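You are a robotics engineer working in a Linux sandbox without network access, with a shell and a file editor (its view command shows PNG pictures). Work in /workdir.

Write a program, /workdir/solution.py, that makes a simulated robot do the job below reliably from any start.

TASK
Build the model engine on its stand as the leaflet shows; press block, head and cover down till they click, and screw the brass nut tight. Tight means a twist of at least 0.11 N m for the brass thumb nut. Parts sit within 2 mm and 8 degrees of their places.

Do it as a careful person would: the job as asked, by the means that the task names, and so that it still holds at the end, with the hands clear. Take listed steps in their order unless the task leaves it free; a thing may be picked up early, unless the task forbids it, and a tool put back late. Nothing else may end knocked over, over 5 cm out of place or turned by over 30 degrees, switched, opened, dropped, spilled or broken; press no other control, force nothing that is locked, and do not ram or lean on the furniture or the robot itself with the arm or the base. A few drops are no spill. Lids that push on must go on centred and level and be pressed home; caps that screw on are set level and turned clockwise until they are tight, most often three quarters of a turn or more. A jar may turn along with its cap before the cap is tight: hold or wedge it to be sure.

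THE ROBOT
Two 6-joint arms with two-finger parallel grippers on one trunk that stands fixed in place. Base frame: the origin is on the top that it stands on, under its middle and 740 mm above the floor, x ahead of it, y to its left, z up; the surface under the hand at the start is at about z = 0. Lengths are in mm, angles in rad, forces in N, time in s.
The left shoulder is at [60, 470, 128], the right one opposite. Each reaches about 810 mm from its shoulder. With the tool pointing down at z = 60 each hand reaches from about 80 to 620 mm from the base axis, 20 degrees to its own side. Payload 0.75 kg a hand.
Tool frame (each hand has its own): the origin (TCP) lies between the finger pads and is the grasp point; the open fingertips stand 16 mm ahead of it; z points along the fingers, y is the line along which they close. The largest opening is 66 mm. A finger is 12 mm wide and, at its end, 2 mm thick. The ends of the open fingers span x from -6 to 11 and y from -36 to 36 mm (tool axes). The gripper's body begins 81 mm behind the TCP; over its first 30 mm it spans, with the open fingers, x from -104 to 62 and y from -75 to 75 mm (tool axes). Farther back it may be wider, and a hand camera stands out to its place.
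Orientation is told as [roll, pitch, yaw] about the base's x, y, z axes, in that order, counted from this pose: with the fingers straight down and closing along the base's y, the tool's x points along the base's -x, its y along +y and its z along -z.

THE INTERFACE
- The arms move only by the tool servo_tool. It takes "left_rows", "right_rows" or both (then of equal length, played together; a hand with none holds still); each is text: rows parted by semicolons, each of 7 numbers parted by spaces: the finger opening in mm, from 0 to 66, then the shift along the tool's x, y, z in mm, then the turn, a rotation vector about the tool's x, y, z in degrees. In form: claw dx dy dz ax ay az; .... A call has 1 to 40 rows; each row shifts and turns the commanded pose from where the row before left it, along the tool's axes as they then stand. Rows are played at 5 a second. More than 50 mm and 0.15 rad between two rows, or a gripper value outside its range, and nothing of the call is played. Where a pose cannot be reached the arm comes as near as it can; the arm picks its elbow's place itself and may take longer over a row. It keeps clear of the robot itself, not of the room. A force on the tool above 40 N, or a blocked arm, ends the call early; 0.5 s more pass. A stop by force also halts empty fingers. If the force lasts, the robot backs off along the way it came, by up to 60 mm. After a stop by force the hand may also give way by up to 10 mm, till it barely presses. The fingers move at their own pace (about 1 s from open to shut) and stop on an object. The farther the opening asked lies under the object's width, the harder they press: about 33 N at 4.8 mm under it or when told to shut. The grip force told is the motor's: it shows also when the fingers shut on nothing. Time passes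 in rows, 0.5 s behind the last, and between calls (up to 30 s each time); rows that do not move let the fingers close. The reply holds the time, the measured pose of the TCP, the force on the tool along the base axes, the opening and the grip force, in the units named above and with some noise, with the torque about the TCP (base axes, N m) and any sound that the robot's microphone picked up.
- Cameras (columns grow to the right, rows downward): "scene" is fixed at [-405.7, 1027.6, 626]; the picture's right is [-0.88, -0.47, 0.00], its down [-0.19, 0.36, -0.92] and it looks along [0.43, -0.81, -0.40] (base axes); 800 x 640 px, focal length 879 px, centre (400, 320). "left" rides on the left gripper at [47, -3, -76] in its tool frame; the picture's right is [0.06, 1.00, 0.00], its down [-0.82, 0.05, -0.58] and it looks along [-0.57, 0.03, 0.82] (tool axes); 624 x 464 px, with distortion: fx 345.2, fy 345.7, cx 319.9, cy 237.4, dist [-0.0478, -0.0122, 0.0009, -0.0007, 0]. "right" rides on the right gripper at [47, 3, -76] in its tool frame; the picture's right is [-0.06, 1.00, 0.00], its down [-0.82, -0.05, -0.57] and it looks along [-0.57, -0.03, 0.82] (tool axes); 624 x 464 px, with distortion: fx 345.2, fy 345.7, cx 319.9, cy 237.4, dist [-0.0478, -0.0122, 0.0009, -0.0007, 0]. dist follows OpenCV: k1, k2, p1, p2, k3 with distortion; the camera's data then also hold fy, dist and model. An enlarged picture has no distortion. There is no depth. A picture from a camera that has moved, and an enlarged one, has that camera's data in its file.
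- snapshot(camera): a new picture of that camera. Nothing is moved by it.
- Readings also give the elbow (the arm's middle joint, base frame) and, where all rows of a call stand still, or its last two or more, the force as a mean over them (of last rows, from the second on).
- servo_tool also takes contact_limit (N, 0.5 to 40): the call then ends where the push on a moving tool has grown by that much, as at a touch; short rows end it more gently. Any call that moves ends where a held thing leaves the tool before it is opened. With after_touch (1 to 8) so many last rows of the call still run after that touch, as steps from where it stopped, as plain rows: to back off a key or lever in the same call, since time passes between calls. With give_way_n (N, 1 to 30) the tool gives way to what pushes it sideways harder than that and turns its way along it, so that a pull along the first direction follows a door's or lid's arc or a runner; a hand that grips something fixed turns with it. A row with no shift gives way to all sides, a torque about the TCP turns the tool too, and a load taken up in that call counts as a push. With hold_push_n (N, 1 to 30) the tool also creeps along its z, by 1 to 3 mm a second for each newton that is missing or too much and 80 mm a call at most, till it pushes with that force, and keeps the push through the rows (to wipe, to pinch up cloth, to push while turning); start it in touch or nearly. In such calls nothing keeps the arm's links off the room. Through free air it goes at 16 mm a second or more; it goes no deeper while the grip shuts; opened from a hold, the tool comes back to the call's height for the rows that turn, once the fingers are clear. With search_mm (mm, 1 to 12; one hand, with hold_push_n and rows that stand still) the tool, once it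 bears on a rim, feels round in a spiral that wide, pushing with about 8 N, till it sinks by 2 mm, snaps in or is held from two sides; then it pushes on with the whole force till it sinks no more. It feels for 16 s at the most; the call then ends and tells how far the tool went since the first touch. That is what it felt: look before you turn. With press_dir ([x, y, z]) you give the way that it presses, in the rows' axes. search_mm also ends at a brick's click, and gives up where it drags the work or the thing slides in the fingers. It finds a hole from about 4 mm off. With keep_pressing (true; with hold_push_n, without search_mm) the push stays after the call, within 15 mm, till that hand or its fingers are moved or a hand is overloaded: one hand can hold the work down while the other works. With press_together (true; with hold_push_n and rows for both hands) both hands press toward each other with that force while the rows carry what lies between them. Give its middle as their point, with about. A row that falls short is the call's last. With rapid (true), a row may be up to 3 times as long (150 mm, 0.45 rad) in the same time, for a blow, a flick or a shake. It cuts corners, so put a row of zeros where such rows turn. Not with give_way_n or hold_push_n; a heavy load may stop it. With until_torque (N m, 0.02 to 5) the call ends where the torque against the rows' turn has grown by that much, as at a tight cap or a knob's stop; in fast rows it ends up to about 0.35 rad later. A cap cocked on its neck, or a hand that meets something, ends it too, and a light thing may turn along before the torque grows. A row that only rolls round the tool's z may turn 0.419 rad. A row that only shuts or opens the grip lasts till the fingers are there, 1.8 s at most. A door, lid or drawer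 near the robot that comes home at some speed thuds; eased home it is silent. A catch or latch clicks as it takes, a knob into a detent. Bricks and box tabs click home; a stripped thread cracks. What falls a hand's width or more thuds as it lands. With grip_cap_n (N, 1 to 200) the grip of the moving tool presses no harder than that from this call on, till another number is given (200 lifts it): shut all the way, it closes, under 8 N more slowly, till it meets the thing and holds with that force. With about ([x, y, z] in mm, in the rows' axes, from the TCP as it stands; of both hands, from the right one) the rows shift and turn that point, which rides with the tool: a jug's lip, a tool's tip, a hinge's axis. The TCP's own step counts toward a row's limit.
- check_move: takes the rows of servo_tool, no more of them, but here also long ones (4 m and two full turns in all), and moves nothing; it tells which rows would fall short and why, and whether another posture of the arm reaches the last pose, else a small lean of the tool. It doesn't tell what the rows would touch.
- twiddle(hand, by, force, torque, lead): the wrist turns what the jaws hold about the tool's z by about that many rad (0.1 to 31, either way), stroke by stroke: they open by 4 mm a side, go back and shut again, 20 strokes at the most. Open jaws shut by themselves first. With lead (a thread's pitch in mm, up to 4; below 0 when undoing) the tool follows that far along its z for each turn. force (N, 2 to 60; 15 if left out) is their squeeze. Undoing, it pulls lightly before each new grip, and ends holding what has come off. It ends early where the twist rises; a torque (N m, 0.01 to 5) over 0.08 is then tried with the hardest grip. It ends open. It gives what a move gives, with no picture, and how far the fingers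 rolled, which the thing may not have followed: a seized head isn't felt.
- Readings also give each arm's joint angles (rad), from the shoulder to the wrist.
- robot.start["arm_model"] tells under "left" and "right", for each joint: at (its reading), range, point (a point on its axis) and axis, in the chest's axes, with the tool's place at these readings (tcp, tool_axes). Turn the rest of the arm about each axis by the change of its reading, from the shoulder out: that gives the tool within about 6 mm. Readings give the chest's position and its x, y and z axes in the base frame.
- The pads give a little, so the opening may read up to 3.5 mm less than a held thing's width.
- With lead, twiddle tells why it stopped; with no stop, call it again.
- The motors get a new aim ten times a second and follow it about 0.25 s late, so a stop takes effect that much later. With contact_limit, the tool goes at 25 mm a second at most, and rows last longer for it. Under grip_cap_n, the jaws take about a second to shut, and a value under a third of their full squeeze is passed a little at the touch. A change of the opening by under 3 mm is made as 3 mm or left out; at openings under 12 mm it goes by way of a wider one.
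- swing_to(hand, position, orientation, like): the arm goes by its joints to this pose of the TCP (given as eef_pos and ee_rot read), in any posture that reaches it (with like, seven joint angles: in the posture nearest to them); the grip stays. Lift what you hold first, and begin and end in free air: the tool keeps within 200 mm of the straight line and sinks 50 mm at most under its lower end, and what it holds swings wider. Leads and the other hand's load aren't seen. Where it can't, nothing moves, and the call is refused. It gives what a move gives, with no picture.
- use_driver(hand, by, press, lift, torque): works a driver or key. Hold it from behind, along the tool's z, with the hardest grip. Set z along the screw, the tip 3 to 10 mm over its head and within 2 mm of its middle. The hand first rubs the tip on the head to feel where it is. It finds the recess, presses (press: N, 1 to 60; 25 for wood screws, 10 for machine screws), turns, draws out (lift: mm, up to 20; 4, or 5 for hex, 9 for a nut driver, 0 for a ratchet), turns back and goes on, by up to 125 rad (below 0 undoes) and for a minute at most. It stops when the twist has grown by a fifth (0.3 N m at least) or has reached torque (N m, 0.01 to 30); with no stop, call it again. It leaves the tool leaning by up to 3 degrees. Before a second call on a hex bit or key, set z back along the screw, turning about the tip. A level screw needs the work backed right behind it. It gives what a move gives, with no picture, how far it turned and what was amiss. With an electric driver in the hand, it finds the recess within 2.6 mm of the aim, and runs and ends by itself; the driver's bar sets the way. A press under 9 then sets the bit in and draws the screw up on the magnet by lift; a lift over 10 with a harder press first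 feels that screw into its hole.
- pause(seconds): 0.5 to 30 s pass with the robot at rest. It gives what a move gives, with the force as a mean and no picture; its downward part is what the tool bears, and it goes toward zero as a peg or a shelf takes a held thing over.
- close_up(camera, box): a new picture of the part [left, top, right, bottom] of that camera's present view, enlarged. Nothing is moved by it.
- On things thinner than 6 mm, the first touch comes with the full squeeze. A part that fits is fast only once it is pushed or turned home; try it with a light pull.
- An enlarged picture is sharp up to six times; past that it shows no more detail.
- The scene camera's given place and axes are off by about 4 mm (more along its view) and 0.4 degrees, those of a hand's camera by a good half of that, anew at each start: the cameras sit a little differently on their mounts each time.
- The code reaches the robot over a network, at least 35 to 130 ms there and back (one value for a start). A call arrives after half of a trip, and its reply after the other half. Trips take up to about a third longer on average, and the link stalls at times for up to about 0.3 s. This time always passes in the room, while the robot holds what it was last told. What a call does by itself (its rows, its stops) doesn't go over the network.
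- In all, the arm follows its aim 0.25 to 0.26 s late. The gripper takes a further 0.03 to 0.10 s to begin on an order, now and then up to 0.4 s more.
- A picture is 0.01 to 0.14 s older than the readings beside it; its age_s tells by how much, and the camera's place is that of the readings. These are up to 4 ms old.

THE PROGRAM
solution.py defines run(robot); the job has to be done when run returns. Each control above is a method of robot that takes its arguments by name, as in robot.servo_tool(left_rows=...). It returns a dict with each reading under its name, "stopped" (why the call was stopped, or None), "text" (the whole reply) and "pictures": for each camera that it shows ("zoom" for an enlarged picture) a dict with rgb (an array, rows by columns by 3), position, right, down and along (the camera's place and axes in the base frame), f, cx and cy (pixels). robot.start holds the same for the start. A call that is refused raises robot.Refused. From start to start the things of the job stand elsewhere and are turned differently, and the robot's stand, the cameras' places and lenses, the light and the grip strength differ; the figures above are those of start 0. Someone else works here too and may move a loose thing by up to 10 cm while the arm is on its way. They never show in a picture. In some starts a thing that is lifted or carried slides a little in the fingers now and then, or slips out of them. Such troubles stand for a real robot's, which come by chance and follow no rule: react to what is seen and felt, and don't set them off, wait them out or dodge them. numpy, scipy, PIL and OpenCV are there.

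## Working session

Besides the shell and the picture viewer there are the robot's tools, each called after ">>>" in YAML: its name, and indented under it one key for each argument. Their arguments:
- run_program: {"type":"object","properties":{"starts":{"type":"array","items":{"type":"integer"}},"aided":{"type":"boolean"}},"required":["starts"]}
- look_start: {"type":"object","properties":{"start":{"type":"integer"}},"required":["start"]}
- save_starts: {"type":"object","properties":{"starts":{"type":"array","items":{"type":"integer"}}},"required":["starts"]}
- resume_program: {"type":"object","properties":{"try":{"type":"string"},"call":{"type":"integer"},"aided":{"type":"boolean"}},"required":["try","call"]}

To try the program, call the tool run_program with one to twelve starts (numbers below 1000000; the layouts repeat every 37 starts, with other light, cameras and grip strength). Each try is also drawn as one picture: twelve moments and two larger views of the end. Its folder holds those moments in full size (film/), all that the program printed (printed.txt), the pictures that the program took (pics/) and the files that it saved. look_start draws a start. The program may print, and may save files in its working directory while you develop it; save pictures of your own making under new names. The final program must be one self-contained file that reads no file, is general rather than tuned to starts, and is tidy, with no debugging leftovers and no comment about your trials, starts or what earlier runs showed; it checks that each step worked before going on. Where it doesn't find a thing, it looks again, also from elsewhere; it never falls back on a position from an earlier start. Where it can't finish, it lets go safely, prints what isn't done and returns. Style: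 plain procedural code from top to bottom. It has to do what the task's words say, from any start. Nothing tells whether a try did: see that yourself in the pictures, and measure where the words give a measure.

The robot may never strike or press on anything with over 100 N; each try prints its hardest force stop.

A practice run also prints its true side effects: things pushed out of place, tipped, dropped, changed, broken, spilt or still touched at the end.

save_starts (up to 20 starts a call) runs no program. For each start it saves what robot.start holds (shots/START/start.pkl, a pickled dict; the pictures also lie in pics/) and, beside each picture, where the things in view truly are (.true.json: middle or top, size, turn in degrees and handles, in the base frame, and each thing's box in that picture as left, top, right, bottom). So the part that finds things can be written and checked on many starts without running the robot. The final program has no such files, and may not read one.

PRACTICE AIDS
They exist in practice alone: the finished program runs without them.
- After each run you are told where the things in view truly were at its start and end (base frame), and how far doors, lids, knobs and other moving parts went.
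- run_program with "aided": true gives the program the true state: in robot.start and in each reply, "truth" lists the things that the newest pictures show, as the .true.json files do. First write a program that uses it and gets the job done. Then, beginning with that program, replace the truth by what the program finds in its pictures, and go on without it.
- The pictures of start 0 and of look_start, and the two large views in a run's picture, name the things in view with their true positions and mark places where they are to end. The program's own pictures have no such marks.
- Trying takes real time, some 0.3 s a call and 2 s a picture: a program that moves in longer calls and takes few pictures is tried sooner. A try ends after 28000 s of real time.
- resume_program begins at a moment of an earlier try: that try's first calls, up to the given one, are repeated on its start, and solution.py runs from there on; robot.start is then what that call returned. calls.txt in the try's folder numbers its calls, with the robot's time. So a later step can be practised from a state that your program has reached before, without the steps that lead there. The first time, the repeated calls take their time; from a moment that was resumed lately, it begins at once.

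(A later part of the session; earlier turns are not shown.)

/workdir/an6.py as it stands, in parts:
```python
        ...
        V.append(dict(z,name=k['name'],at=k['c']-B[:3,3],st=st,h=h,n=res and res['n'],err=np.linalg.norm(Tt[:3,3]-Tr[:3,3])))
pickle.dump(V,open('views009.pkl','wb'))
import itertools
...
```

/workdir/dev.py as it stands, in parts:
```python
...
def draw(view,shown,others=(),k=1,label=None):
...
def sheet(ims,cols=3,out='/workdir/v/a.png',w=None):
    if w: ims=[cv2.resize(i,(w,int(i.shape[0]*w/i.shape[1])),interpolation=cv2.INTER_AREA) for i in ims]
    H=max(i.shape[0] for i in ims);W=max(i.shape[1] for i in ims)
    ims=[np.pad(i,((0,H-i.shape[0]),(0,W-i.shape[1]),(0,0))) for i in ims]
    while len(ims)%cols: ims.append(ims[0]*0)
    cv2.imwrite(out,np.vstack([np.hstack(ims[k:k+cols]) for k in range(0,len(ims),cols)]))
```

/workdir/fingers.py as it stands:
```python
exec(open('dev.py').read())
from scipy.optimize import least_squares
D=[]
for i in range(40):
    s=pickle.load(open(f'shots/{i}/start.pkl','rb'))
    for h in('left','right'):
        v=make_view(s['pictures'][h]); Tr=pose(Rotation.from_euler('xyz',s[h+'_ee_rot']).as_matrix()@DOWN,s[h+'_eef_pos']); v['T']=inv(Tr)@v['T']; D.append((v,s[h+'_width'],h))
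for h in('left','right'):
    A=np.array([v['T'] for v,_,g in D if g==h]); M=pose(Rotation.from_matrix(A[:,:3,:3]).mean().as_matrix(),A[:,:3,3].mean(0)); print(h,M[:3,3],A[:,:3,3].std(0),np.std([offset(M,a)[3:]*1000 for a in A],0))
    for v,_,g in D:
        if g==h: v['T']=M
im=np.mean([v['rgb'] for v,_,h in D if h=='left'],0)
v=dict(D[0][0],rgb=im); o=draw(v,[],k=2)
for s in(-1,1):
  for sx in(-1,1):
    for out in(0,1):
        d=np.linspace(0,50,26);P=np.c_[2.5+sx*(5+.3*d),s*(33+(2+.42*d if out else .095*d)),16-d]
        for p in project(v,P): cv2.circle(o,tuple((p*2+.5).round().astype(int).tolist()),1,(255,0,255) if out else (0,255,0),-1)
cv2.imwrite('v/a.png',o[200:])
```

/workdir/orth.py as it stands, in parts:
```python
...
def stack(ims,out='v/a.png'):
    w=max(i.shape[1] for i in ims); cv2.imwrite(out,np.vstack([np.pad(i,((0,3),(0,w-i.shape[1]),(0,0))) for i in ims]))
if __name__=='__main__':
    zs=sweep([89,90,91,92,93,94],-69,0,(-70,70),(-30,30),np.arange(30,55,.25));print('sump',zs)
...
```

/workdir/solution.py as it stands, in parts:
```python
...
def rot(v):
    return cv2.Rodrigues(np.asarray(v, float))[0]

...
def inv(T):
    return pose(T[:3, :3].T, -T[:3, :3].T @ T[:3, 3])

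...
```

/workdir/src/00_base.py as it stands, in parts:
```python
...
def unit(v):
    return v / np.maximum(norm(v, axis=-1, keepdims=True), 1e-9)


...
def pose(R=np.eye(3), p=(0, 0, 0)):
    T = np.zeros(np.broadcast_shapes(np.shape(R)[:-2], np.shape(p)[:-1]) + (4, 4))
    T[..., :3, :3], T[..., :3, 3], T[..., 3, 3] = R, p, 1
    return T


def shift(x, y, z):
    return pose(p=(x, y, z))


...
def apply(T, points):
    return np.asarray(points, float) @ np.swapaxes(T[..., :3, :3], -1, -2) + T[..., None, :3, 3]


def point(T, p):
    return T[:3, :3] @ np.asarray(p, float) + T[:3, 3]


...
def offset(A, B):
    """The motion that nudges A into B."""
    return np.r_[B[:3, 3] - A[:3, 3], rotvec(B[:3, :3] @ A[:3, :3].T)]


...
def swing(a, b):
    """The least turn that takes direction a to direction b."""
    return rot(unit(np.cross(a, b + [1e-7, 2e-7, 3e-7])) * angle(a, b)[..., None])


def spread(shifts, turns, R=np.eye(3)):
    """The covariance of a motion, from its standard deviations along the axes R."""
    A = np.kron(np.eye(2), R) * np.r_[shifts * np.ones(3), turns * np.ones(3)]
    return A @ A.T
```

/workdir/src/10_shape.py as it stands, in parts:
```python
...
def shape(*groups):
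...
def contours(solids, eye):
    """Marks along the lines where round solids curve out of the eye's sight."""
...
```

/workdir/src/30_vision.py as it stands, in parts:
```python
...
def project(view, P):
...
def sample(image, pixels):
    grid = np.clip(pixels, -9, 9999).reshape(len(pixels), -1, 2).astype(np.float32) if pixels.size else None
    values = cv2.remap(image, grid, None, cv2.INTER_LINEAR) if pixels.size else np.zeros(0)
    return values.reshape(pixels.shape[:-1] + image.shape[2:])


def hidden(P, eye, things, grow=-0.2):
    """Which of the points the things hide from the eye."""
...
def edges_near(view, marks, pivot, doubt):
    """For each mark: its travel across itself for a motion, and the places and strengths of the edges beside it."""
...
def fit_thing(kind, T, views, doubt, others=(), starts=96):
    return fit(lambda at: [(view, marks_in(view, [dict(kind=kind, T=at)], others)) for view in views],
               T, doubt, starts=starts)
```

View /workdir/v/a.png

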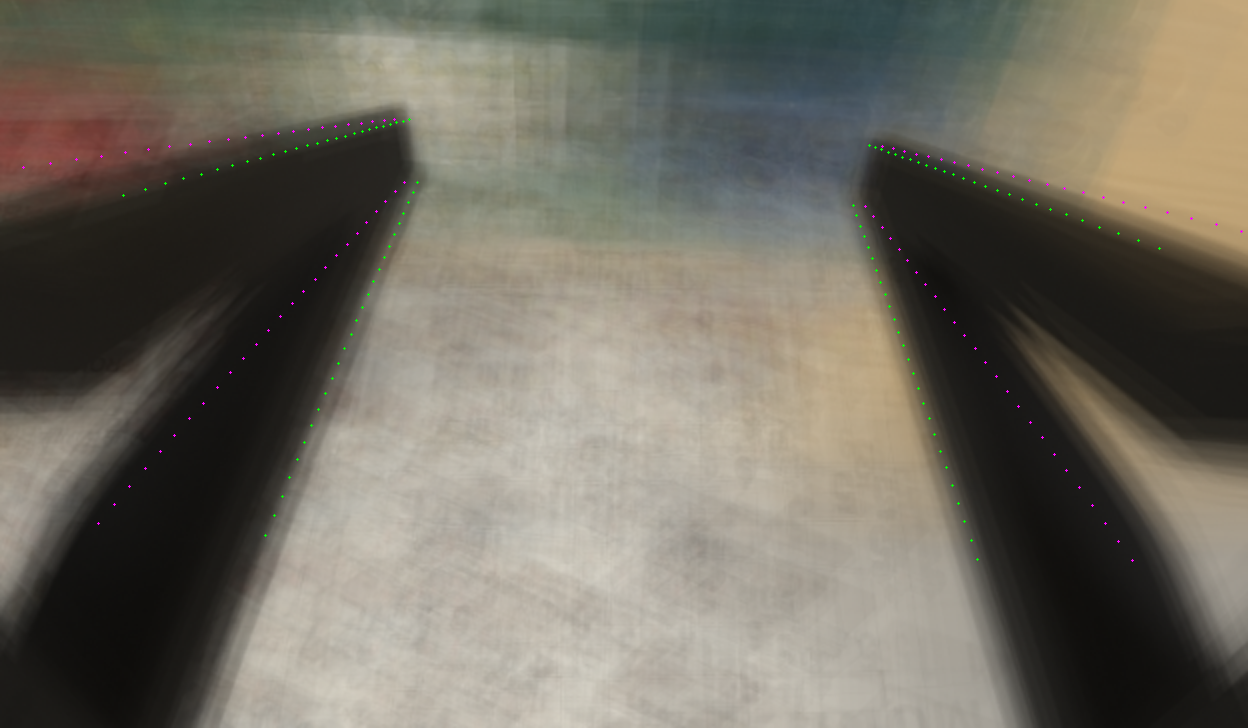

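```bash
cd /workdir; sed -i '/^im=np.mean/,$d' fingers.py; cat >> fingers.py <<'E'
# lines: (a,b) for the +y finger, y from pad plane
L=np.array([[[6.5,0,16],[-1.5,0,16]],[[7.8,2.4,15],[19.5,18.8,-24]],[[-3.1,.2,14],[-19,5.2,-39]]],float);L0=L.copy()
NS=[6,20,24]
def marks(L,w):
    rows=[];ix=[]
    for s in(-1,1):
        for k,(a,b) in enumerate(L):
            t=np.linspace(0,1,NS[k])[:,None];P=(a+(b-a)*t+[0,w/2,0])*[1,s,1]
            rows.append(np.c_[P,np.tile([*unit(b-a)*[1,s,1],0],(len(P),1))]);ix+=[(k,x,s) for x in t[:,0]]
    return np.vstack(rows),ix
def moved(m,T): return np.c_[apply(T,m[:,:3]),m[:,3:6]@T[:3,:3].T,m[:,6]]
C=spread(1.6,.003)
for it in range(6):
    Hs=np.eye(18)*.5;g=(L0-L).ravel()*.5;ds=[];sh=[];rs=[]
    for v,w,h in D:
        m,ix=marks(L,66); piv=shift(*v['T'][:3,3])
        r=fit(lambda T:[(v,moved(m,T@inv(piv)))],piv,C);T=r['T'];d=offset(piv,T);ds.append(d);sh.append(r['share'])
        J,pl,st=edges_near(v,moved(m,T@inv(piv)),T[:3,3],C/8)
        wd=[3,2,1.5,1,1,1][it];p=st*np.exp(-.5*(pl/wd)**2);k=p.argmax(1);n=np.arange(len(k));W=p[n,k]/wd**2;e=pl[n,k];rs.append(np.where(p[n,k]>.3,e,np.nan))
        A=np.zeros((len(k),3,2,3))
        for i,(kk,t,s) in enumerate(ix): A[i,kk,0]=J[i,:3]*[1,s,1]*(1-t);A[i,kk,1]=J[i,:3]*[1,s,1]*t
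        A=A.reshape(-1,18);Ci=inv(C);Hjj=J.T@(J*W[:,None])+Ci;Haj=A.T@(J*W[:,None])
        Hs+=A.T@(A*W[:,None])-Haj@inv(Hjj)@Haj.T; g+=A.T@(W*e)-Haj@inv(Hjj)@(J.T@(W*e)-Ci@d)
    L+=np.linalg.solve(Hs,g).reshape(3,2,3)
    print(np.mean(sh).round(2),np.min(sh).round(2),np.mean(ds,0)*[1,1,1,1e3,1e3,1e3],np.std(ds,0)*[1,1,1,1e3,1e3,1e3],np.nanstd(rs))
print(L.reshape(3,6));print(np.nanmean(rs,0)); print(np.mean(ds[::2],0),np.mean(ds[1::2],0),np.sqrt(np.diag(r['doubt'])))
E
python3 fingers.py
cat > dims.py <<'E'
exec(open('dev.py').read())
tpl=open('models.tpl').read()
head,*fns=re.split(r'(?m)^(?=def )',tpl); exec(head)
SRC={re.match(r'def (\w+)_shape',f).group(1):f for f in fns}
_pierce=pierce
def build(kind,vals=None):
    global pierce
    ns=dict(globals());src=re.sub(r'\$(-?[\d.]+)',lambda m:'(%r)'%float((vals or {}).get(m.group(1),m.group(1))),SRC[kind]);exec(src,ns)
    pierce=lambda s,a,b:np.zeros(len(a))
    r=ns[kind+'_shape'](); pierce=_pierce; return r
def _slab(low,high,paint=0):
    low, high = np.minimum(low, high), np.maximum(low, high)
    return [("solids", [[*shift(*-(low + high) / 2).ravel(), *(high-low) / 2, 0, 0]]),('skin',np.c_[np.array([low,high]),np.zeros((2,5))])]
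slab=_slab
SHAPES={k:build(k) for k in SRC}
def tune(kind,cases,doubt,rounds=5):
    # cases: [T, views]; each view gets its own small pose slack
    keys=list(dict.fromkeys(re.findall(r'\$(-?[\d.]+)',SRC[kind])));x0=np.array([float(k) for k in keys]);x=x0.copy()
    for it in range(rounds):
        SHAPES[kind]=S=build(kind,dict(zip(keys,x+1e-4)));Sd=[build(kind,dict(zip(keys,x+1e-4+1e-6*e))) for e in np.eye(len(x))]
        Hs=np.eye(len(x))*2;g=(x0-x)*2*.3;sh=[]
        for c in cases:
            if doubt is not None: r=fit_thing(kind,c[0],c[1],doubt if it<2 else doubt/4);c[0]=r['T'];sh.append(r['share'])
            T=c[0]
            for v in c[1]:
                eye=point(inv(T),v['T'][:3,3]);f=lambda S:np.vstack([S['marks'],contours(S['solids'],eye)])
                m=f(S);dP=np.stack([(f(s)[:,:3]-m[:,:3])*1e6@T[:3,:3].T for s in Sd],1)
                m=np.c_[apply(T,m[:,:3]),m[:,3:6]@T[:3,:3].T,m[:,6]]
                ok=(sample(v['free'],project(v,m[:,:3]))>.99)&~hidden(m[:,:3],v['T'][:3,3],[dict(kind=kind,T=T)])
                if ok.sum()<5: continue
                C=spread(.25,.001)
                J,pl,st=edges_near(v,m[ok],T[:3,3],spread(1.2,.001));wd=[3,2,1.4,1,.8,.8,.8][it]
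                p=st*np.exp(-.5*(pl/wd)**2);k=p.argmax(1);n=np.arange(len(k));W=p[n,k]/wd**2;e=pl[n,k]
                A=np.einsum('nki,ni->nk',dP[ok],J[:,:3]);Hjj=J.T@(J*W[:,None])+inv(C);Haj=A.T@(J*W[:,None])
                Hs+=A.T@(A*W[:,None])-Haj@inv(Hjj)@Haj.T; g+=A.T@(W*e)-Haj@inv(Hjj)@(J.T@(W*e))
        x+=np.linalg.solve(Hs,g)
    SHAPES[kind]=build(kind,dict(zip(keys,x)))
    print(kind,np.round(sh,2),' '.join(f'{k}->{a:.2f}'+('?' if s>.2 else '') for k,a,s in zip(keys,x,np.sqrt(np.diag(inv(Hs))))),[c[0][:3,3].round(1).tolist() for c in cases])
def P(x,y,z,yaw=-90): return pose(rot(Z*np.radians(yaw)),[x,y,z])
def AX(x,y,z,a): return pose(swing(Z,unit(np.array(a,float))),[x,y,z])
if __name__=='__main__':
  V=[dict(T=v['T'],rgb=v['rgb'].astype(np.float32),free=np.ones(v['rgb'].shape[:2],np.float32),focal=v['f'],centre=v['c'],lens=v['dist']) for v in pickle.load(open('views009.pkl','rb'))]
  g=lambda *i:[V[k] for k in i]
  jobs=dict(board=[[P(0,0,0),g(59,60,61,62,52,53,54,57,58,50,51,79,68,69)]],stand=[[P(0,0,0),g(89,90,91,92,93,94)]],crank=[[AX(-35,218,24,-Y),g(0,2,3,4)],[AX(68,310,17,[np.cos(2.932),np.sin(2.932),-.07]),g(49,50,51)]],
    cam=[[AX(-62,-205,15,-Y),g(59,60,61,62)],[AX(-12,-205,15,-Y),g(63,64,65,66,67)]],block=[[P(70,218,0),g(32,34,35)]],head=[[P(70,40,0),g(81,82,83,84)]],cover=[[P(90,-130,0),g(85,86)]],
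    piston=[[AX(-36,117,23,-Z),g(55,56)],[AX(-43,329,13,Z),g(57,58)],[AX(-71,279,12,[.2,.98,0]),g(52,53)]],boot=[[AX(-149,-230,13,Z),g(68,69)],[AX(23,-330,3,Z),g(70,71)],[AX(-184,-282,-3,[.966,.259,0]),g(72,73)]],
    cleaner=[[P(140,-279,7),g(75,76)]],nut=[[P(33,-289,5),g(87,88)],[P(115,-245,5),g(42,43)]])
  ims=[]
  for k,c in jobs.items():
    if len(sys.argv)>1 and k not in sys.argv: continue
    tune(k,c,None if k in('board','stand') else spread(1,.02),6)
    if k not in('board','cover'): ims.append(draw(c[-1][1][1],[dict(kind=k,T=c[-1][0])]))
  sheet(ims)
E
time python3 dims.py
```

```text
left [ 47.18  -2.66 -75.91] [0.45 0.51 0.18] [1.1  1.1  1.05]
right [ 47.04   2.53 -76.19] [0.67 0.73 0.18] [1.04 1.01 1.03]
0.4 0.26 [-0.45 -0.02  0.06  0.09  6.08  0.19] [1.57 1.59 1.64 3.94 2.1  1.8 ] 1.5488510383774896
0.66 0.41 [-0.21 -0.01 -0.42  0.41  4.23 -0.04] [1.47 1.45 1.92 2.38 1.77 2.11] 0.865660728574318
0.66 0.41 [ 0.02  0.02 -0.06  0.51  0.6   0.38] [1.45 1.44 1.96 2.42 1.79 2.25] 0.6948519313510461
0.66 0.44 [ 0.03 -0.01 -0.09  0.39  0.42  0.07] [1.46 1.44 2.01 2.46 1.78 2.26] 0.47768318201931287
0.66 0.45 [ 0.1  -0.02 -0.13  0.48  0.39  0.21] [1.41 1.43 1.9  2.48 1.72 2.2 ] 0.4703677291414226
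0.67 0.41 [ 0.01 -0.02  0.06  0.41  0.38  0.04] [1.47 1.45 1.93 2.45 1.73 2.26] 0.4721958751234657
[[  6.53  -0.47  14.77  -1.59  -0.43  14.31]
 [  8.5    2.22  14.94  19.32  17.37 -24.1 ]
 [ -1.39  -0.25  12.69 -17.6    3.78 -37.67]]
[-0.25 -0.1   0.06  0.23  0.37 -0.95 -0.98 -0.7  -0.3   0.17  0.55  0.8   0.46 -0.18 -0.17  0.14 -0.16  0.09 -0.17 -0.04 -0.12  0.   -0.19 -0.07 -0.03  0.05  0.    0.05  0.01  0.    0.02  0.03  0.01
  0.    0.    0.01  0.03  0.01 -0.01 -0.    0.    0.01  0.   -0.01 -0.03  0.01 -0.01 -0.02  0.   -0.03  0.21  0.   -0.12 -0.27 -0.38  0.97  0.82  0.65  0.33 -0.17 -0.59 -0.71 -0.48 -0.02  0.17 -0.17
 -0.04  0.1   0.1   0.11 -0.16 -0.   -0.02 -0.13  0.03 -0.01 -0.04 -0.03 -0.03  0.01  0.   -0.   -0.02  0.02 -0.01  0.01  0.03  0.02 -0.01  0.02 -0.    0.02  0.03 -0.    0.02  0.02  0.01  0.    0.03
  0.02]
[-0.02  0.09  0.27  0.    0.    0.  ] [ 0.03 -0.12 -0.15  0.    0.   -0.  ] [0.1  0.16 0.12 0.   0.   0.  ]Traceback (most recent call last):
  File "/workdir/dims.py", line 51, in <module>
    tune(k,c,None if k in('board','stand') else spread(1,.02),6)
    ~~~~^^^^^^^^^^^^^^^^^^^^^^^^^^^^^^^^^^^^^^^^^^^^^^^^^^^^^^^^
  File "/workdir/dims.py", line 27, in tune
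    m=f(S);dP=np.stack([(f(s)[:,:3]-m[:,:3])*1e6@T[:3,:3].T for s in Sd],1)
                         ~~~~~~~~~~^~~~~~~~
ValueError: operands could not be broadcast together with shapes (2350,3) (2346,3) 

real	0m0.795s
user	0m0.681s
sys	0m0.315s
```

View /workdir/v/a.png

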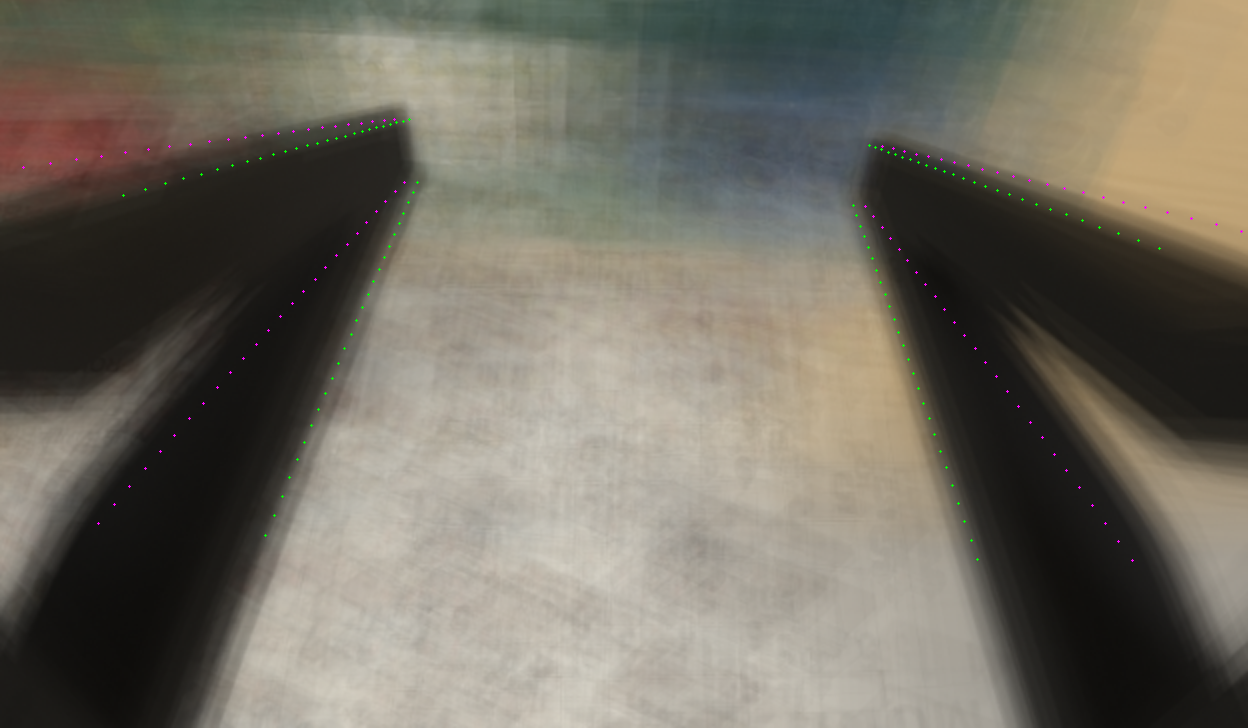

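```bash
cd /workdir && ls
```

```text
an1.py
an2.py
an3.py
an4.py
an5.py
an6.py
dev.py
dims.py
exp1.py
exp2.py
exp3.py
exp4.py
fingers.py
loc007.pkl
models.tpl
mont.py
old
orth.py
pics
plot.py
runs
shots
solution.py
src
start0
survey.py
survey2.py
sv.py
v
views009.pkl
```

```bash
cd /workdir && cat src/00_base.py src/10_shape.py src/30_vision.py dev.py
```

```text
"""Builds the model engine on its stand, in the leaflet's order.

The hand cameras do all the measuring. The mat's grid and the stand tell where a hand truly is; simple models of the
parts, fitted to colours and edges, tell where the parts lie, how they sit in the fingers and whether they are home.
Lengths are in mm and angles in rad. A pose is a 4 x 4 matrix, a small motion six numbers (shift, then turn).
"""
import itertools

import cv2
import numpy as np
from scipy.ndimage import gaussian_filter1d
from scipy.spatial.transform import Rotation

# ---------------------------------------------------------------------------------------------------------------------
# Poses
# ---------------------------------------------------------------------------------------------------------------------

X, Y, Z = np.eye(3)
DOWN = np.diag([-1.0, 1.0, -1.0])
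norm = np.linalg.norm


def unit(v):
    return v / np.maximum(norm(v, axis=-1, keepdims=True), 1e-9)


def rot(v):
    return Rotation.from_rotvec(v).as_matrix()


def rotvec(R):
    return Rotation.from_matrix(R).as_rotvec()


def pose(R=np.eye(3), p=(0, 0, 0)):
    T = np.zeros(np.broadcast_shapes(np.shape(R)[:-2], np.shape(p)[:-1]) + (4, 4))
    T[..., :3, :3], T[..., :3, 3], T[..., 3, 3] = R, p, 1
    return T


def shift(x, y, z):
    return pose(p=(x, y, z))


def turn(v):
    return pose(rot(v))


def inv(T):
    return np.linalg.inv(T)


def apply(T, points):
    return np.asarray(points, float) @ np.swapaxes(T[..., :3, :3], -1, -2) + T[..., None, :3, 3]


def point(T, p):
    return T[:3, :3] @ np.asarray(p, float) + T[:3, 3]


def nudge(T, motion):
    """The pose shifted, and turned about its own origin, along the outer axes."""
    return pose(rot(motion[..., 3:]) @ T[..., :3, :3], T[..., :3, 3] + motion[..., :3])


def offset(A, B):
    """The motion that nudges A into B."""
    return np.r_[B[:3, 3] - A[:3, 3], rotvec(B[:3, :3] @ A[:3, :3].T)]


def angle(a, b):
    return np.arccos(np.clip(np.sum(a * b, -1), -1, 1))


def swing(a, b):
    """The least turn that takes direction a to direction b."""
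    return rot(unit(np.cross(a, b + [1e-7, 2e-7, 3e-7])) * angle(a, b)[..., None])


def spread(shifts, turns, R=np.eye(3)):
    """The covariance of a motion, from its standard deviations along the axes R."""
    A = np.kron(np.eye(2), R) * np.r_[shifts * np.ones(3), turns * np.ones(3)]
    return A @ A.T


# ---------------------------------------------------------------------------------------------------------------------
# Shapes: solids (for hiding and for clearance), marks (edges and lines to look for) and skin (painted surface points)
# ---------------------------------------------------------------------------------------------------------------------

EDGE, DARK_LINE, LIGHT_LINE = range(3)
GREEN, WOOD, BLUE, RED, YELLOW, ORANGE, GREY, DARK, STEEL, BRASS, PLAIN = range(11)


def spaced(a, b, step):
    count = max(1, int(round(norm(np.subtract(b, a)) / step)))
    return np.linspace(a, b, 2 * count + 1)[1::2]


def line(a, b, look=EDGE, step=4):
    P = spaced(a, b, step)
    return [("marks", np.c_[P, np.tile([*unit(np.subtract(b, a)), look], (len(P), 1))])]


def ring(radius, at, look=EDGE):
    a = spaced(0, 2 * np.pi, min(0.6, 2.5 / radius))
    out = np.c_[np.cos(a), np.sin(a), 0 * a]
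    return [("marks", np.c_[apply(at, out * radius), np.cross(Z, out) @ at[:3, :3].T, 0 * a + look])]


def frame(low, high, step=4):
    corners = np.array(list(itertools.product(*zip(low, high))), float)
    pairs = [(a, b) for a, b in itertools.combinations(np.unique(corners, axis=0), 2) if np.sum(a != b) == 1]
    return sum((line(a, b, step=step) for a, b in pairs), [])


def slab(low, high, paint=PLAIN):
    low, high = np.minimum(low, high), np.maximum(low, high)
    size = high - low
    pieces = [("solids", [[*shift(*-(low + high) / 2).ravel(), *size / 2, 0, 0]])]
    for axis, side in itertools.product(range(3), (-1, 1)):
        ticks = [spaced(a, b, 7) for a, b in zip(low, high)]
        ticks[axis] = [high[axis] if side > 0 else low[axis]]
        P = np.array(list(itertools.product(*ticks)))
        facet = [*np.eye(3)[axis] * side, size.prod() / size[axis] / len(P), paint]
        pieces.append(("skin", np.c_[P, np.tile(facet, (len(P), 1))]))
    return pieces


def box(low, high, paint=PLAIN):
    return slab(low, high, paint) + frame(low, high)


def lathe(profile, side=PLAIN, face=None, at=np.eye(4), rims=None):
    """A round solid from its profile of (radius, height) pairs; rims lists the pairs that show as an edge."""
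    pieces = []
    closed = [(0, profile[0][1]), *profile, (0, profile[-1][1])]
    for (r0, z0), (r1, z1) in zip(closed, closed[1:]):
        if z1 > z0:
            wide = max(r0, r1)
            place = inv(at @ shift(0, 0, (z0 + z1) / 2))
            pieces.append(("solids", [[*place.ravel(), wide, wide, (z1 - z0) / 2, r0, r1]]))
        slope = unit(np.array([z1 - z0, r0 - r1]))
        levels = spaced((r0, z0), (r1, z1), 3.5)
        for r, z in levels:
            a = spaced(0, 2 * np.pi, min(1, 3.5 / r))
            out = np.c_[np.cos(a), np.sin(a), 0 * a]
            area = 2 * np.pi * r * np.hypot(r1 - r0, z1 - z0) / len(levels) / len(a)
            paint = side if z1 > z0 or face is None else face
            normals = (out * slope[0] + Z * slope[1]) @ at[:3, :3].T
            pieces.append(("skin", np.c_[apply(at, out * r + Z * z), normals, 0 * a + area, 0 * a + paint]))
    for index in range(len(profile)) if rims is None else rims:
        pieces += ring(profile[index][0], at @ shift(0, 0, profile[index][1]))
    return pieces


def rod(radius, z0, z1, side=PLAIN, face=None, at=np.eye(4), rims=None):
    return lathe([(radius, z0), (radius, z1)], side, face, at, rims)


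def pierce(solids, start, way, grow=0.0):
    """How far along each ray it leaves the last of the solids that it meets; minus infinity if it meets none."""
    into = solids[:, :16].reshape(-1, 4, 4)
    half = np.maximum(solids[:, None, 16:19] + grow, 1e-3)
    r0, r1 = solids[:, 19:20], solids[:, 20:21]
    p, d = apply(into, start), way @ np.swapaxes(into[:, :3, :3], 1, 2) + 1e-9
    middle, reach = -p / d, half / abs(d)
    near, far = np.maximum((middle - reach).max(-1), 0), (middle + reach).min(-1)
    closest = -np.sum(p[..., :2] * d[..., :2], -1) / np.sum(d[..., :2] ** 2, -1)
    leaves = np.where(r0 + r1 == 0, far, -np.inf)
    for t in near, np.clip(closest, near, far), far:
        q = p + t[..., None] * d
        radius = (r0 + r1) / 2 + (r1 - r0) / 2 * q[..., 2] / half[..., 2] + grow
        chord = (radius ** 2 - q[..., 0] ** 2 - q[..., 1] ** 2) / np.sum(d[..., :2] ** 2, -1)
        end = np.minimum(closest + np.sqrt(np.maximum(chord + (t - closest) ** 2, 0)), far)
        leaves = np.where((chord > 0) & (r0 + r1 > 0), np.maximum(leaves, end), leaves)
    return np.where(near < far, leaves, -np.inf).max(0)


def shape(*groups):
    pieces = sum(groups, [])
    made = {key: np.vstack([rows for name, rows in pieces if name == key] or [np.zeros((0, width))])
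            for key, width in (("solids", 21), ("marks", 7), ("skin", 8))}
    skin = made["skin"]
    buried = np.ones(len(skin), bool)
    for way in X, -X, Y, -Y, Z, -Z:
        buried &= pierce(made["solids"], skin[:, :3] + 0.1 * skin[:, 3:6], way[None]) > 0
    made["skin"] = skin[~buried]
    made["middle"] = (skin[:, :3].min(0) + skin[:, :3].max(0)) / 2
    made["radius"] = norm(skin[:, :3] - made["middle"], axis=1).max() + 3
    return made


def contours(solids, eye):
    """Marks along the lines where round solids curve out of the eye's sight."""
    rows = [np.zeros((0, 7))]
    for solid in solids[(solids[:, 19] > 0) & (solids[:, 18] > 0.9)]:
        into, half, r0, r1 = solid[:16].reshape(4, 4), *solid[18:]
        e = point(into, eye)
        cosine = ((r0 + r1) / 2 + (r1 - r0) / 2 * e[2] / half) / max(np.hypot(e[0], e[1]), 1e-6)
        if abs(cosine) < 0.95:
            for a in np.arctan2(e[1], e[0]) + np.arccos(cosine) * np.array([-1, 1]):
                out = np.array([np.cos(a), np.sin(a), 0])
                ends = (np.array([out * r0 - Z * half, out * r1 + Z * half]) - into[:3, 3]) @ into[:3, :3]
                rows.append(line(*ends, step=2.5)[0][1])
    return np.vstack(rows)


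# ---------------------------------------------------------------------------------------------------------------------
# Pictures, and fitting poses to their edges
# ---------------------------------------------------------------------------------------------------------------------

def make_view(picture):
    axes = Rotation.from_matrix(np.array([picture["right"], picture["down"], picture["along"]]).T).as_matrix()
    rgb = np.asarray(picture["rgb"], np.float32)
    return dict(T=pose(axes, picture["position"]), rgb=rgb, free=np.ones(rgb.shape[:2], np.float32),
                focal=np.array([picture["f"], picture.get("fy", picture["f"])]),
                centre=np.array([picture["cx"], picture["cy"]]) - 0.5, lens=np.array(picture.get("dist", np.zeros(5))))


def project(view, P):
    Q = (P - view["T"][:3, 3]) @ view["T"][:3, :3]
    depth = np.maximum(Q[..., 2], 1e-3)
    x, y = Q[..., 0] / depth, Q[..., 1] / depth
    if view["lens"].any():
        k1, k2, p1, p2 = view["lens"][:4]
        x, y = np.clip(x, -9, 9), np.clip(y, -9, 9)
        r2 = np.minimum(x * x + y * y, 2.2)
        gain = 1 + k1 * r2 + k2 * r2 * r2 + 2 * p1 * y + 2 * p2 * x
        x, y = x * gain + p2 * r2, y * gain + p1 * r2
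    return np.stack([x, y], -1) * view["focal"] + view["centre"]


def sight(view, pixels):
    """The directions in which these pixels look."""
    flat = (np.reshape(pixels, (-1, 1, 2)) - view["centre"]) / view["focal"]
    flat = cv2.undistortPoints(flat, np.eye(3), view["lens"])[:, 0]
    return unit(np.c_[flat, np.ones(len(flat))]) @ view["T"][:3, :3].T


def sample(image, pixels):
    grid = np.clip(pixels, -9, 9999).reshape(len(pixels), -1, 2).astype(np.float32) if pixels.size else None
    values = cv2.remap(image, grid, None, cv2.INTER_LINEAR) if pixels.size else np.zeros(0)
    return values.reshape(pixels.shape[:-1] + image.shape[2:])


def hidden(P, eye, things, grow=-0.2):
    """Which of the points the things hide from the eye."""
    way = unit(eye - P)
    covered = np.zeros(len(P), bool)
    for thing in things:
        form, T = SHAPES[thing["kind"]], thing["T"]
        near = ~covered & (norm(np.cross(point(T, form["middle"]) - P, way), axis=1) < form["radius"] + grow)
        if near.any():
            covered[near] = pierce(form["solids"], apply(inv(T), P[near]), way[near] @ T[:3, :3], grow) > 0
    return covered


def marks_in(view, shown, others=()):
    """The marks of the shown things that this view can see: rows of point, direction and look."""
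    eye, rows = view["T"][:3, 3], []
    for thing in shown:
        form, T = SHAPES[thing["kind"]], thing["T"]
        marks = np.vstack([form["marks"], contours(form["solids"], point(inv(T), eye))])
        rows.append(np.c_[apply(T, marks[:, :3]), marks[:, 3:6] @ T[:3, :3].T, marks[:, 6]])
    marks = np.vstack(rows)
    marks = marks[sample(view["free"], project(view, marks[:, :3])) > 0.99]
    marks = marks[abs(np.sum(unit(eye - marks[:, :3]) * marks[:, 3:6], 1)) < 0.96]
    return marks[~hidden(marks[:, :3], eye, shown) & ~hidden(marks[:, :3], eye, others)]


def edges_near(view, marks, pivot, doubt):
    """For each mark: its travel across itself for a motion, and the places and strengths of the edges beside it."""
    P, look = marks[:, :3], marks[:, 6:]
    at = project(view, P)
    slopes = np.stack([project(view, P + 0.05 * axis) - at for axis in np.eye(3)], 1) / 0.05
    along = unit(np.einsum("ni,nij->nj", marks[:, 3:6], slopes))
    across = along[:, ::-1] * [1, -1]
    scale = np.maximum(1, 0.17 * view["focal"][0] / norm(P - view["T"][:3, 3], axis=1))[:, None]
    rate = np.einsum("nij,nj->ni", slopes, across) / scale
    J = np.c_[rate, np.cross(P - pivot, rate)]
    reach = np.clip(2.5 * np.percentile(np.sqrt(np.sum(J @ doubt * J, 1)), 80), 3, 45)
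    steps = np.arange(-int(reach) - 3, int(reach) + 3.1, 0.5)
    path = at[:, None] + (across * scale)[:, None] * steps[:, None]
    sideways = along * scale * np.where(look == LIGHT_LINE, 1.8, 0.9)
    colours = sum(sample(view["rgb"], path + k * sideways[:, None]) for k in range(-2, 3)) / 5
    slope = norm(gaussian_filter1d(colours, 1.4, axis=1, order=1), axis=-1) / 2.2
    bend = gaussian_filter1d(colours.mean(-1), 2.4, axis=1, order=2, truncate=6) * 4
    strength = np.where(look == EDGE, slope, np.where(look == DARK_LINE, bend / 2, -bend))
    clear = gaussian_filter1d(sample(view["free"], path), 1.5, axis=1) > 0.95
    before, here, after = strength[:, 3:-5], strength[:, 4:-4], strength[:, 5:-3]
    peaks = np.where((here > before) & (here >= after) & (here > 0.3) & clear[:, 4:-4], here, 0)
    places = steps[4:-4] + np.clip(0.25 * (after - before) / np.maximum(2 * here - before - after, 1e-6), -1, 1)
    best = np.argsort(-peaks, axis=1)[:, :3 + int(reach / 6)]
    peaks = np.take_along_axis(peaks, best, 1)
    return J, np.take_along_axis(places, best, 1), peaks ** 2 / (1 + peaks ** 2)


def best_motion(J, places, strengths, so_far, doubt, starts):
    """The motion that lays most marks on edges, with its covariance and each mark's support."""
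    stiffness = np.linalg.inv(doubt)
    tries = np.random.default_rng(len(J)).normal(size=(starts, 6)) @ np.linalg.cholesky(doubt).T
    tries[0] = 0
    widest = np.clip(0.3 * np.sqrt(np.sum(J @ doubt * J, 1)).mean(), 1.2, 6) if starts > 1 else 1.2
    products = (J[:, :, None] * J[:, None]).reshape(-1, 36)
    for width in np.geomspace(widest, 0.6, 8):
        misses = places - (tries @ J.T)[..., None]
        pulls = strengths * np.exp(-0.5 * np.minimum((misses / width) ** 2, 60))
        nearest = pulls.argmax(-1)[..., None]
        support, miss = (np.take_along_axis(a, nearest, -1)[..., 0] for a in (pulls, misses))
        strain = (tries + so_far) @ stiffness
        keep = np.argsort(np.sum(strain * (tries + so_far), 1) * 0.3 - support.sum(1))[:(len(tries) + 1) // 2]
        weights = support[keep] / (0.6 * width + 0.15) ** 2
        firmness = (weights @ products).reshape(-1, 6, 6) + stiffness
        tries = tries[keep] + np.linalg.solve(firmness, ((weights * miss[keep]) @ J - strain[keep])[..., None])[..., 0]
    return tries[0], np.linalg.inv(firmness[0]), support[keep[0]]


def fit(observe, T, doubt, sense=1, starts=96):
    """Fits a pose to edges. observe(T) lists pairs of view and marks; sense is -1 where the camera is what moves."""
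    result = dict(T=T, doubt=doubt, support=0.0, share=0.0)
    for window, count in (doubt, starts), (doubt / 6, starts // 8 + 1), (doubt * 0, 1):
        now = result["T"]
        found = [edges_near(view, marks, now[:3, 3], window) for view, marks in observe(now) if len(marks)]
        if not found:
            break
        most = max(places.shape[1] for _, places, _ in found)
        J = np.vstack([sense * rates for rates, _, _ in found])
        places, strengths = (np.vstack([np.pad(f[k], ((0, 0), (0, most - f[k].shape[1]))) for f in found])
                             for k in (1, 2))
        motion, left, support = best_motion(J, places, strengths, offset(T, now), doubt, count)
        result = dict(T=nudge(now, motion), doubt=left, support=support.sum(), share=support.mean())
    return result


def fit_thing(kind, T, views, doubt, others=(), starts=96):
    return fit(lambda at: [(view, marks_in(view, [dict(kind=kind, T=at)], others)) for view in views],
               T, doubt, starts=starts)


import pickle,sys,json,time,re,glob,os
for f in sorted(glob.glob('/workdir/src/*.py')): exec(compile(open(f).read(),f,'exec'))
np.set_printoptions(precision=2,suppress=True,linewidth=200)
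def draw(view,shown,others=(),k=1,label=None):
    im=np.clip(view['rgb'],0,255).astype(np.uint8)[:,:,::-1].copy()
    if k!=1: im=cv2.resize(im,None,fx=k,fy=k,interpolation=cv2.INTER_CUBIC)
    if len(shown):
      m=marks_in(view,shown,others)
      for a,b,l in zip(project(view,m[:,:3]),project(view,m[:,:3]+m[:,3:6]),m[:,6]):
        d=unit(b-a)*1.5;a=(a+.5)*k-.5
        cv2.line(im,tuple(((a-d)*16).astype(int).tolist()),tuple(((a+d)*16).astype(int).tolist()),[(255,0,255),(255,255,0),(0,0,255)][int(l)],1,cv2.LINE_AA,4)
    if label: cv2.putText(im,label,(3,14),0,.5,(0,0,0),3);cv2.putText(im,label,(3,14),0,.5,(255,255,255),1)
    return im
def sheet(ims,cols=3,out='/workdir/v/a.png',w=None):
    if w: ims=[cv2.resize(i,(w,int(i.shape[0]*w/i.shape[1])),interpolation=cv2.INTER_AREA) for i in ims]
    H=max(i.shape[0] for i in ims);W=max(i.shape[1] for i in ims)
    ims=[np.pad(i,((0,H-i.shape[0]),(0,W-i.shape[1]),(0,0))) for i in ims]
    while len(ims)%cols: ims.append(ims[0]*0)
    cv2.imwrite(out,np.vstack([np.hstack(ims[k:k+cols]) for k in range(0,len(ims),cols)]))
```

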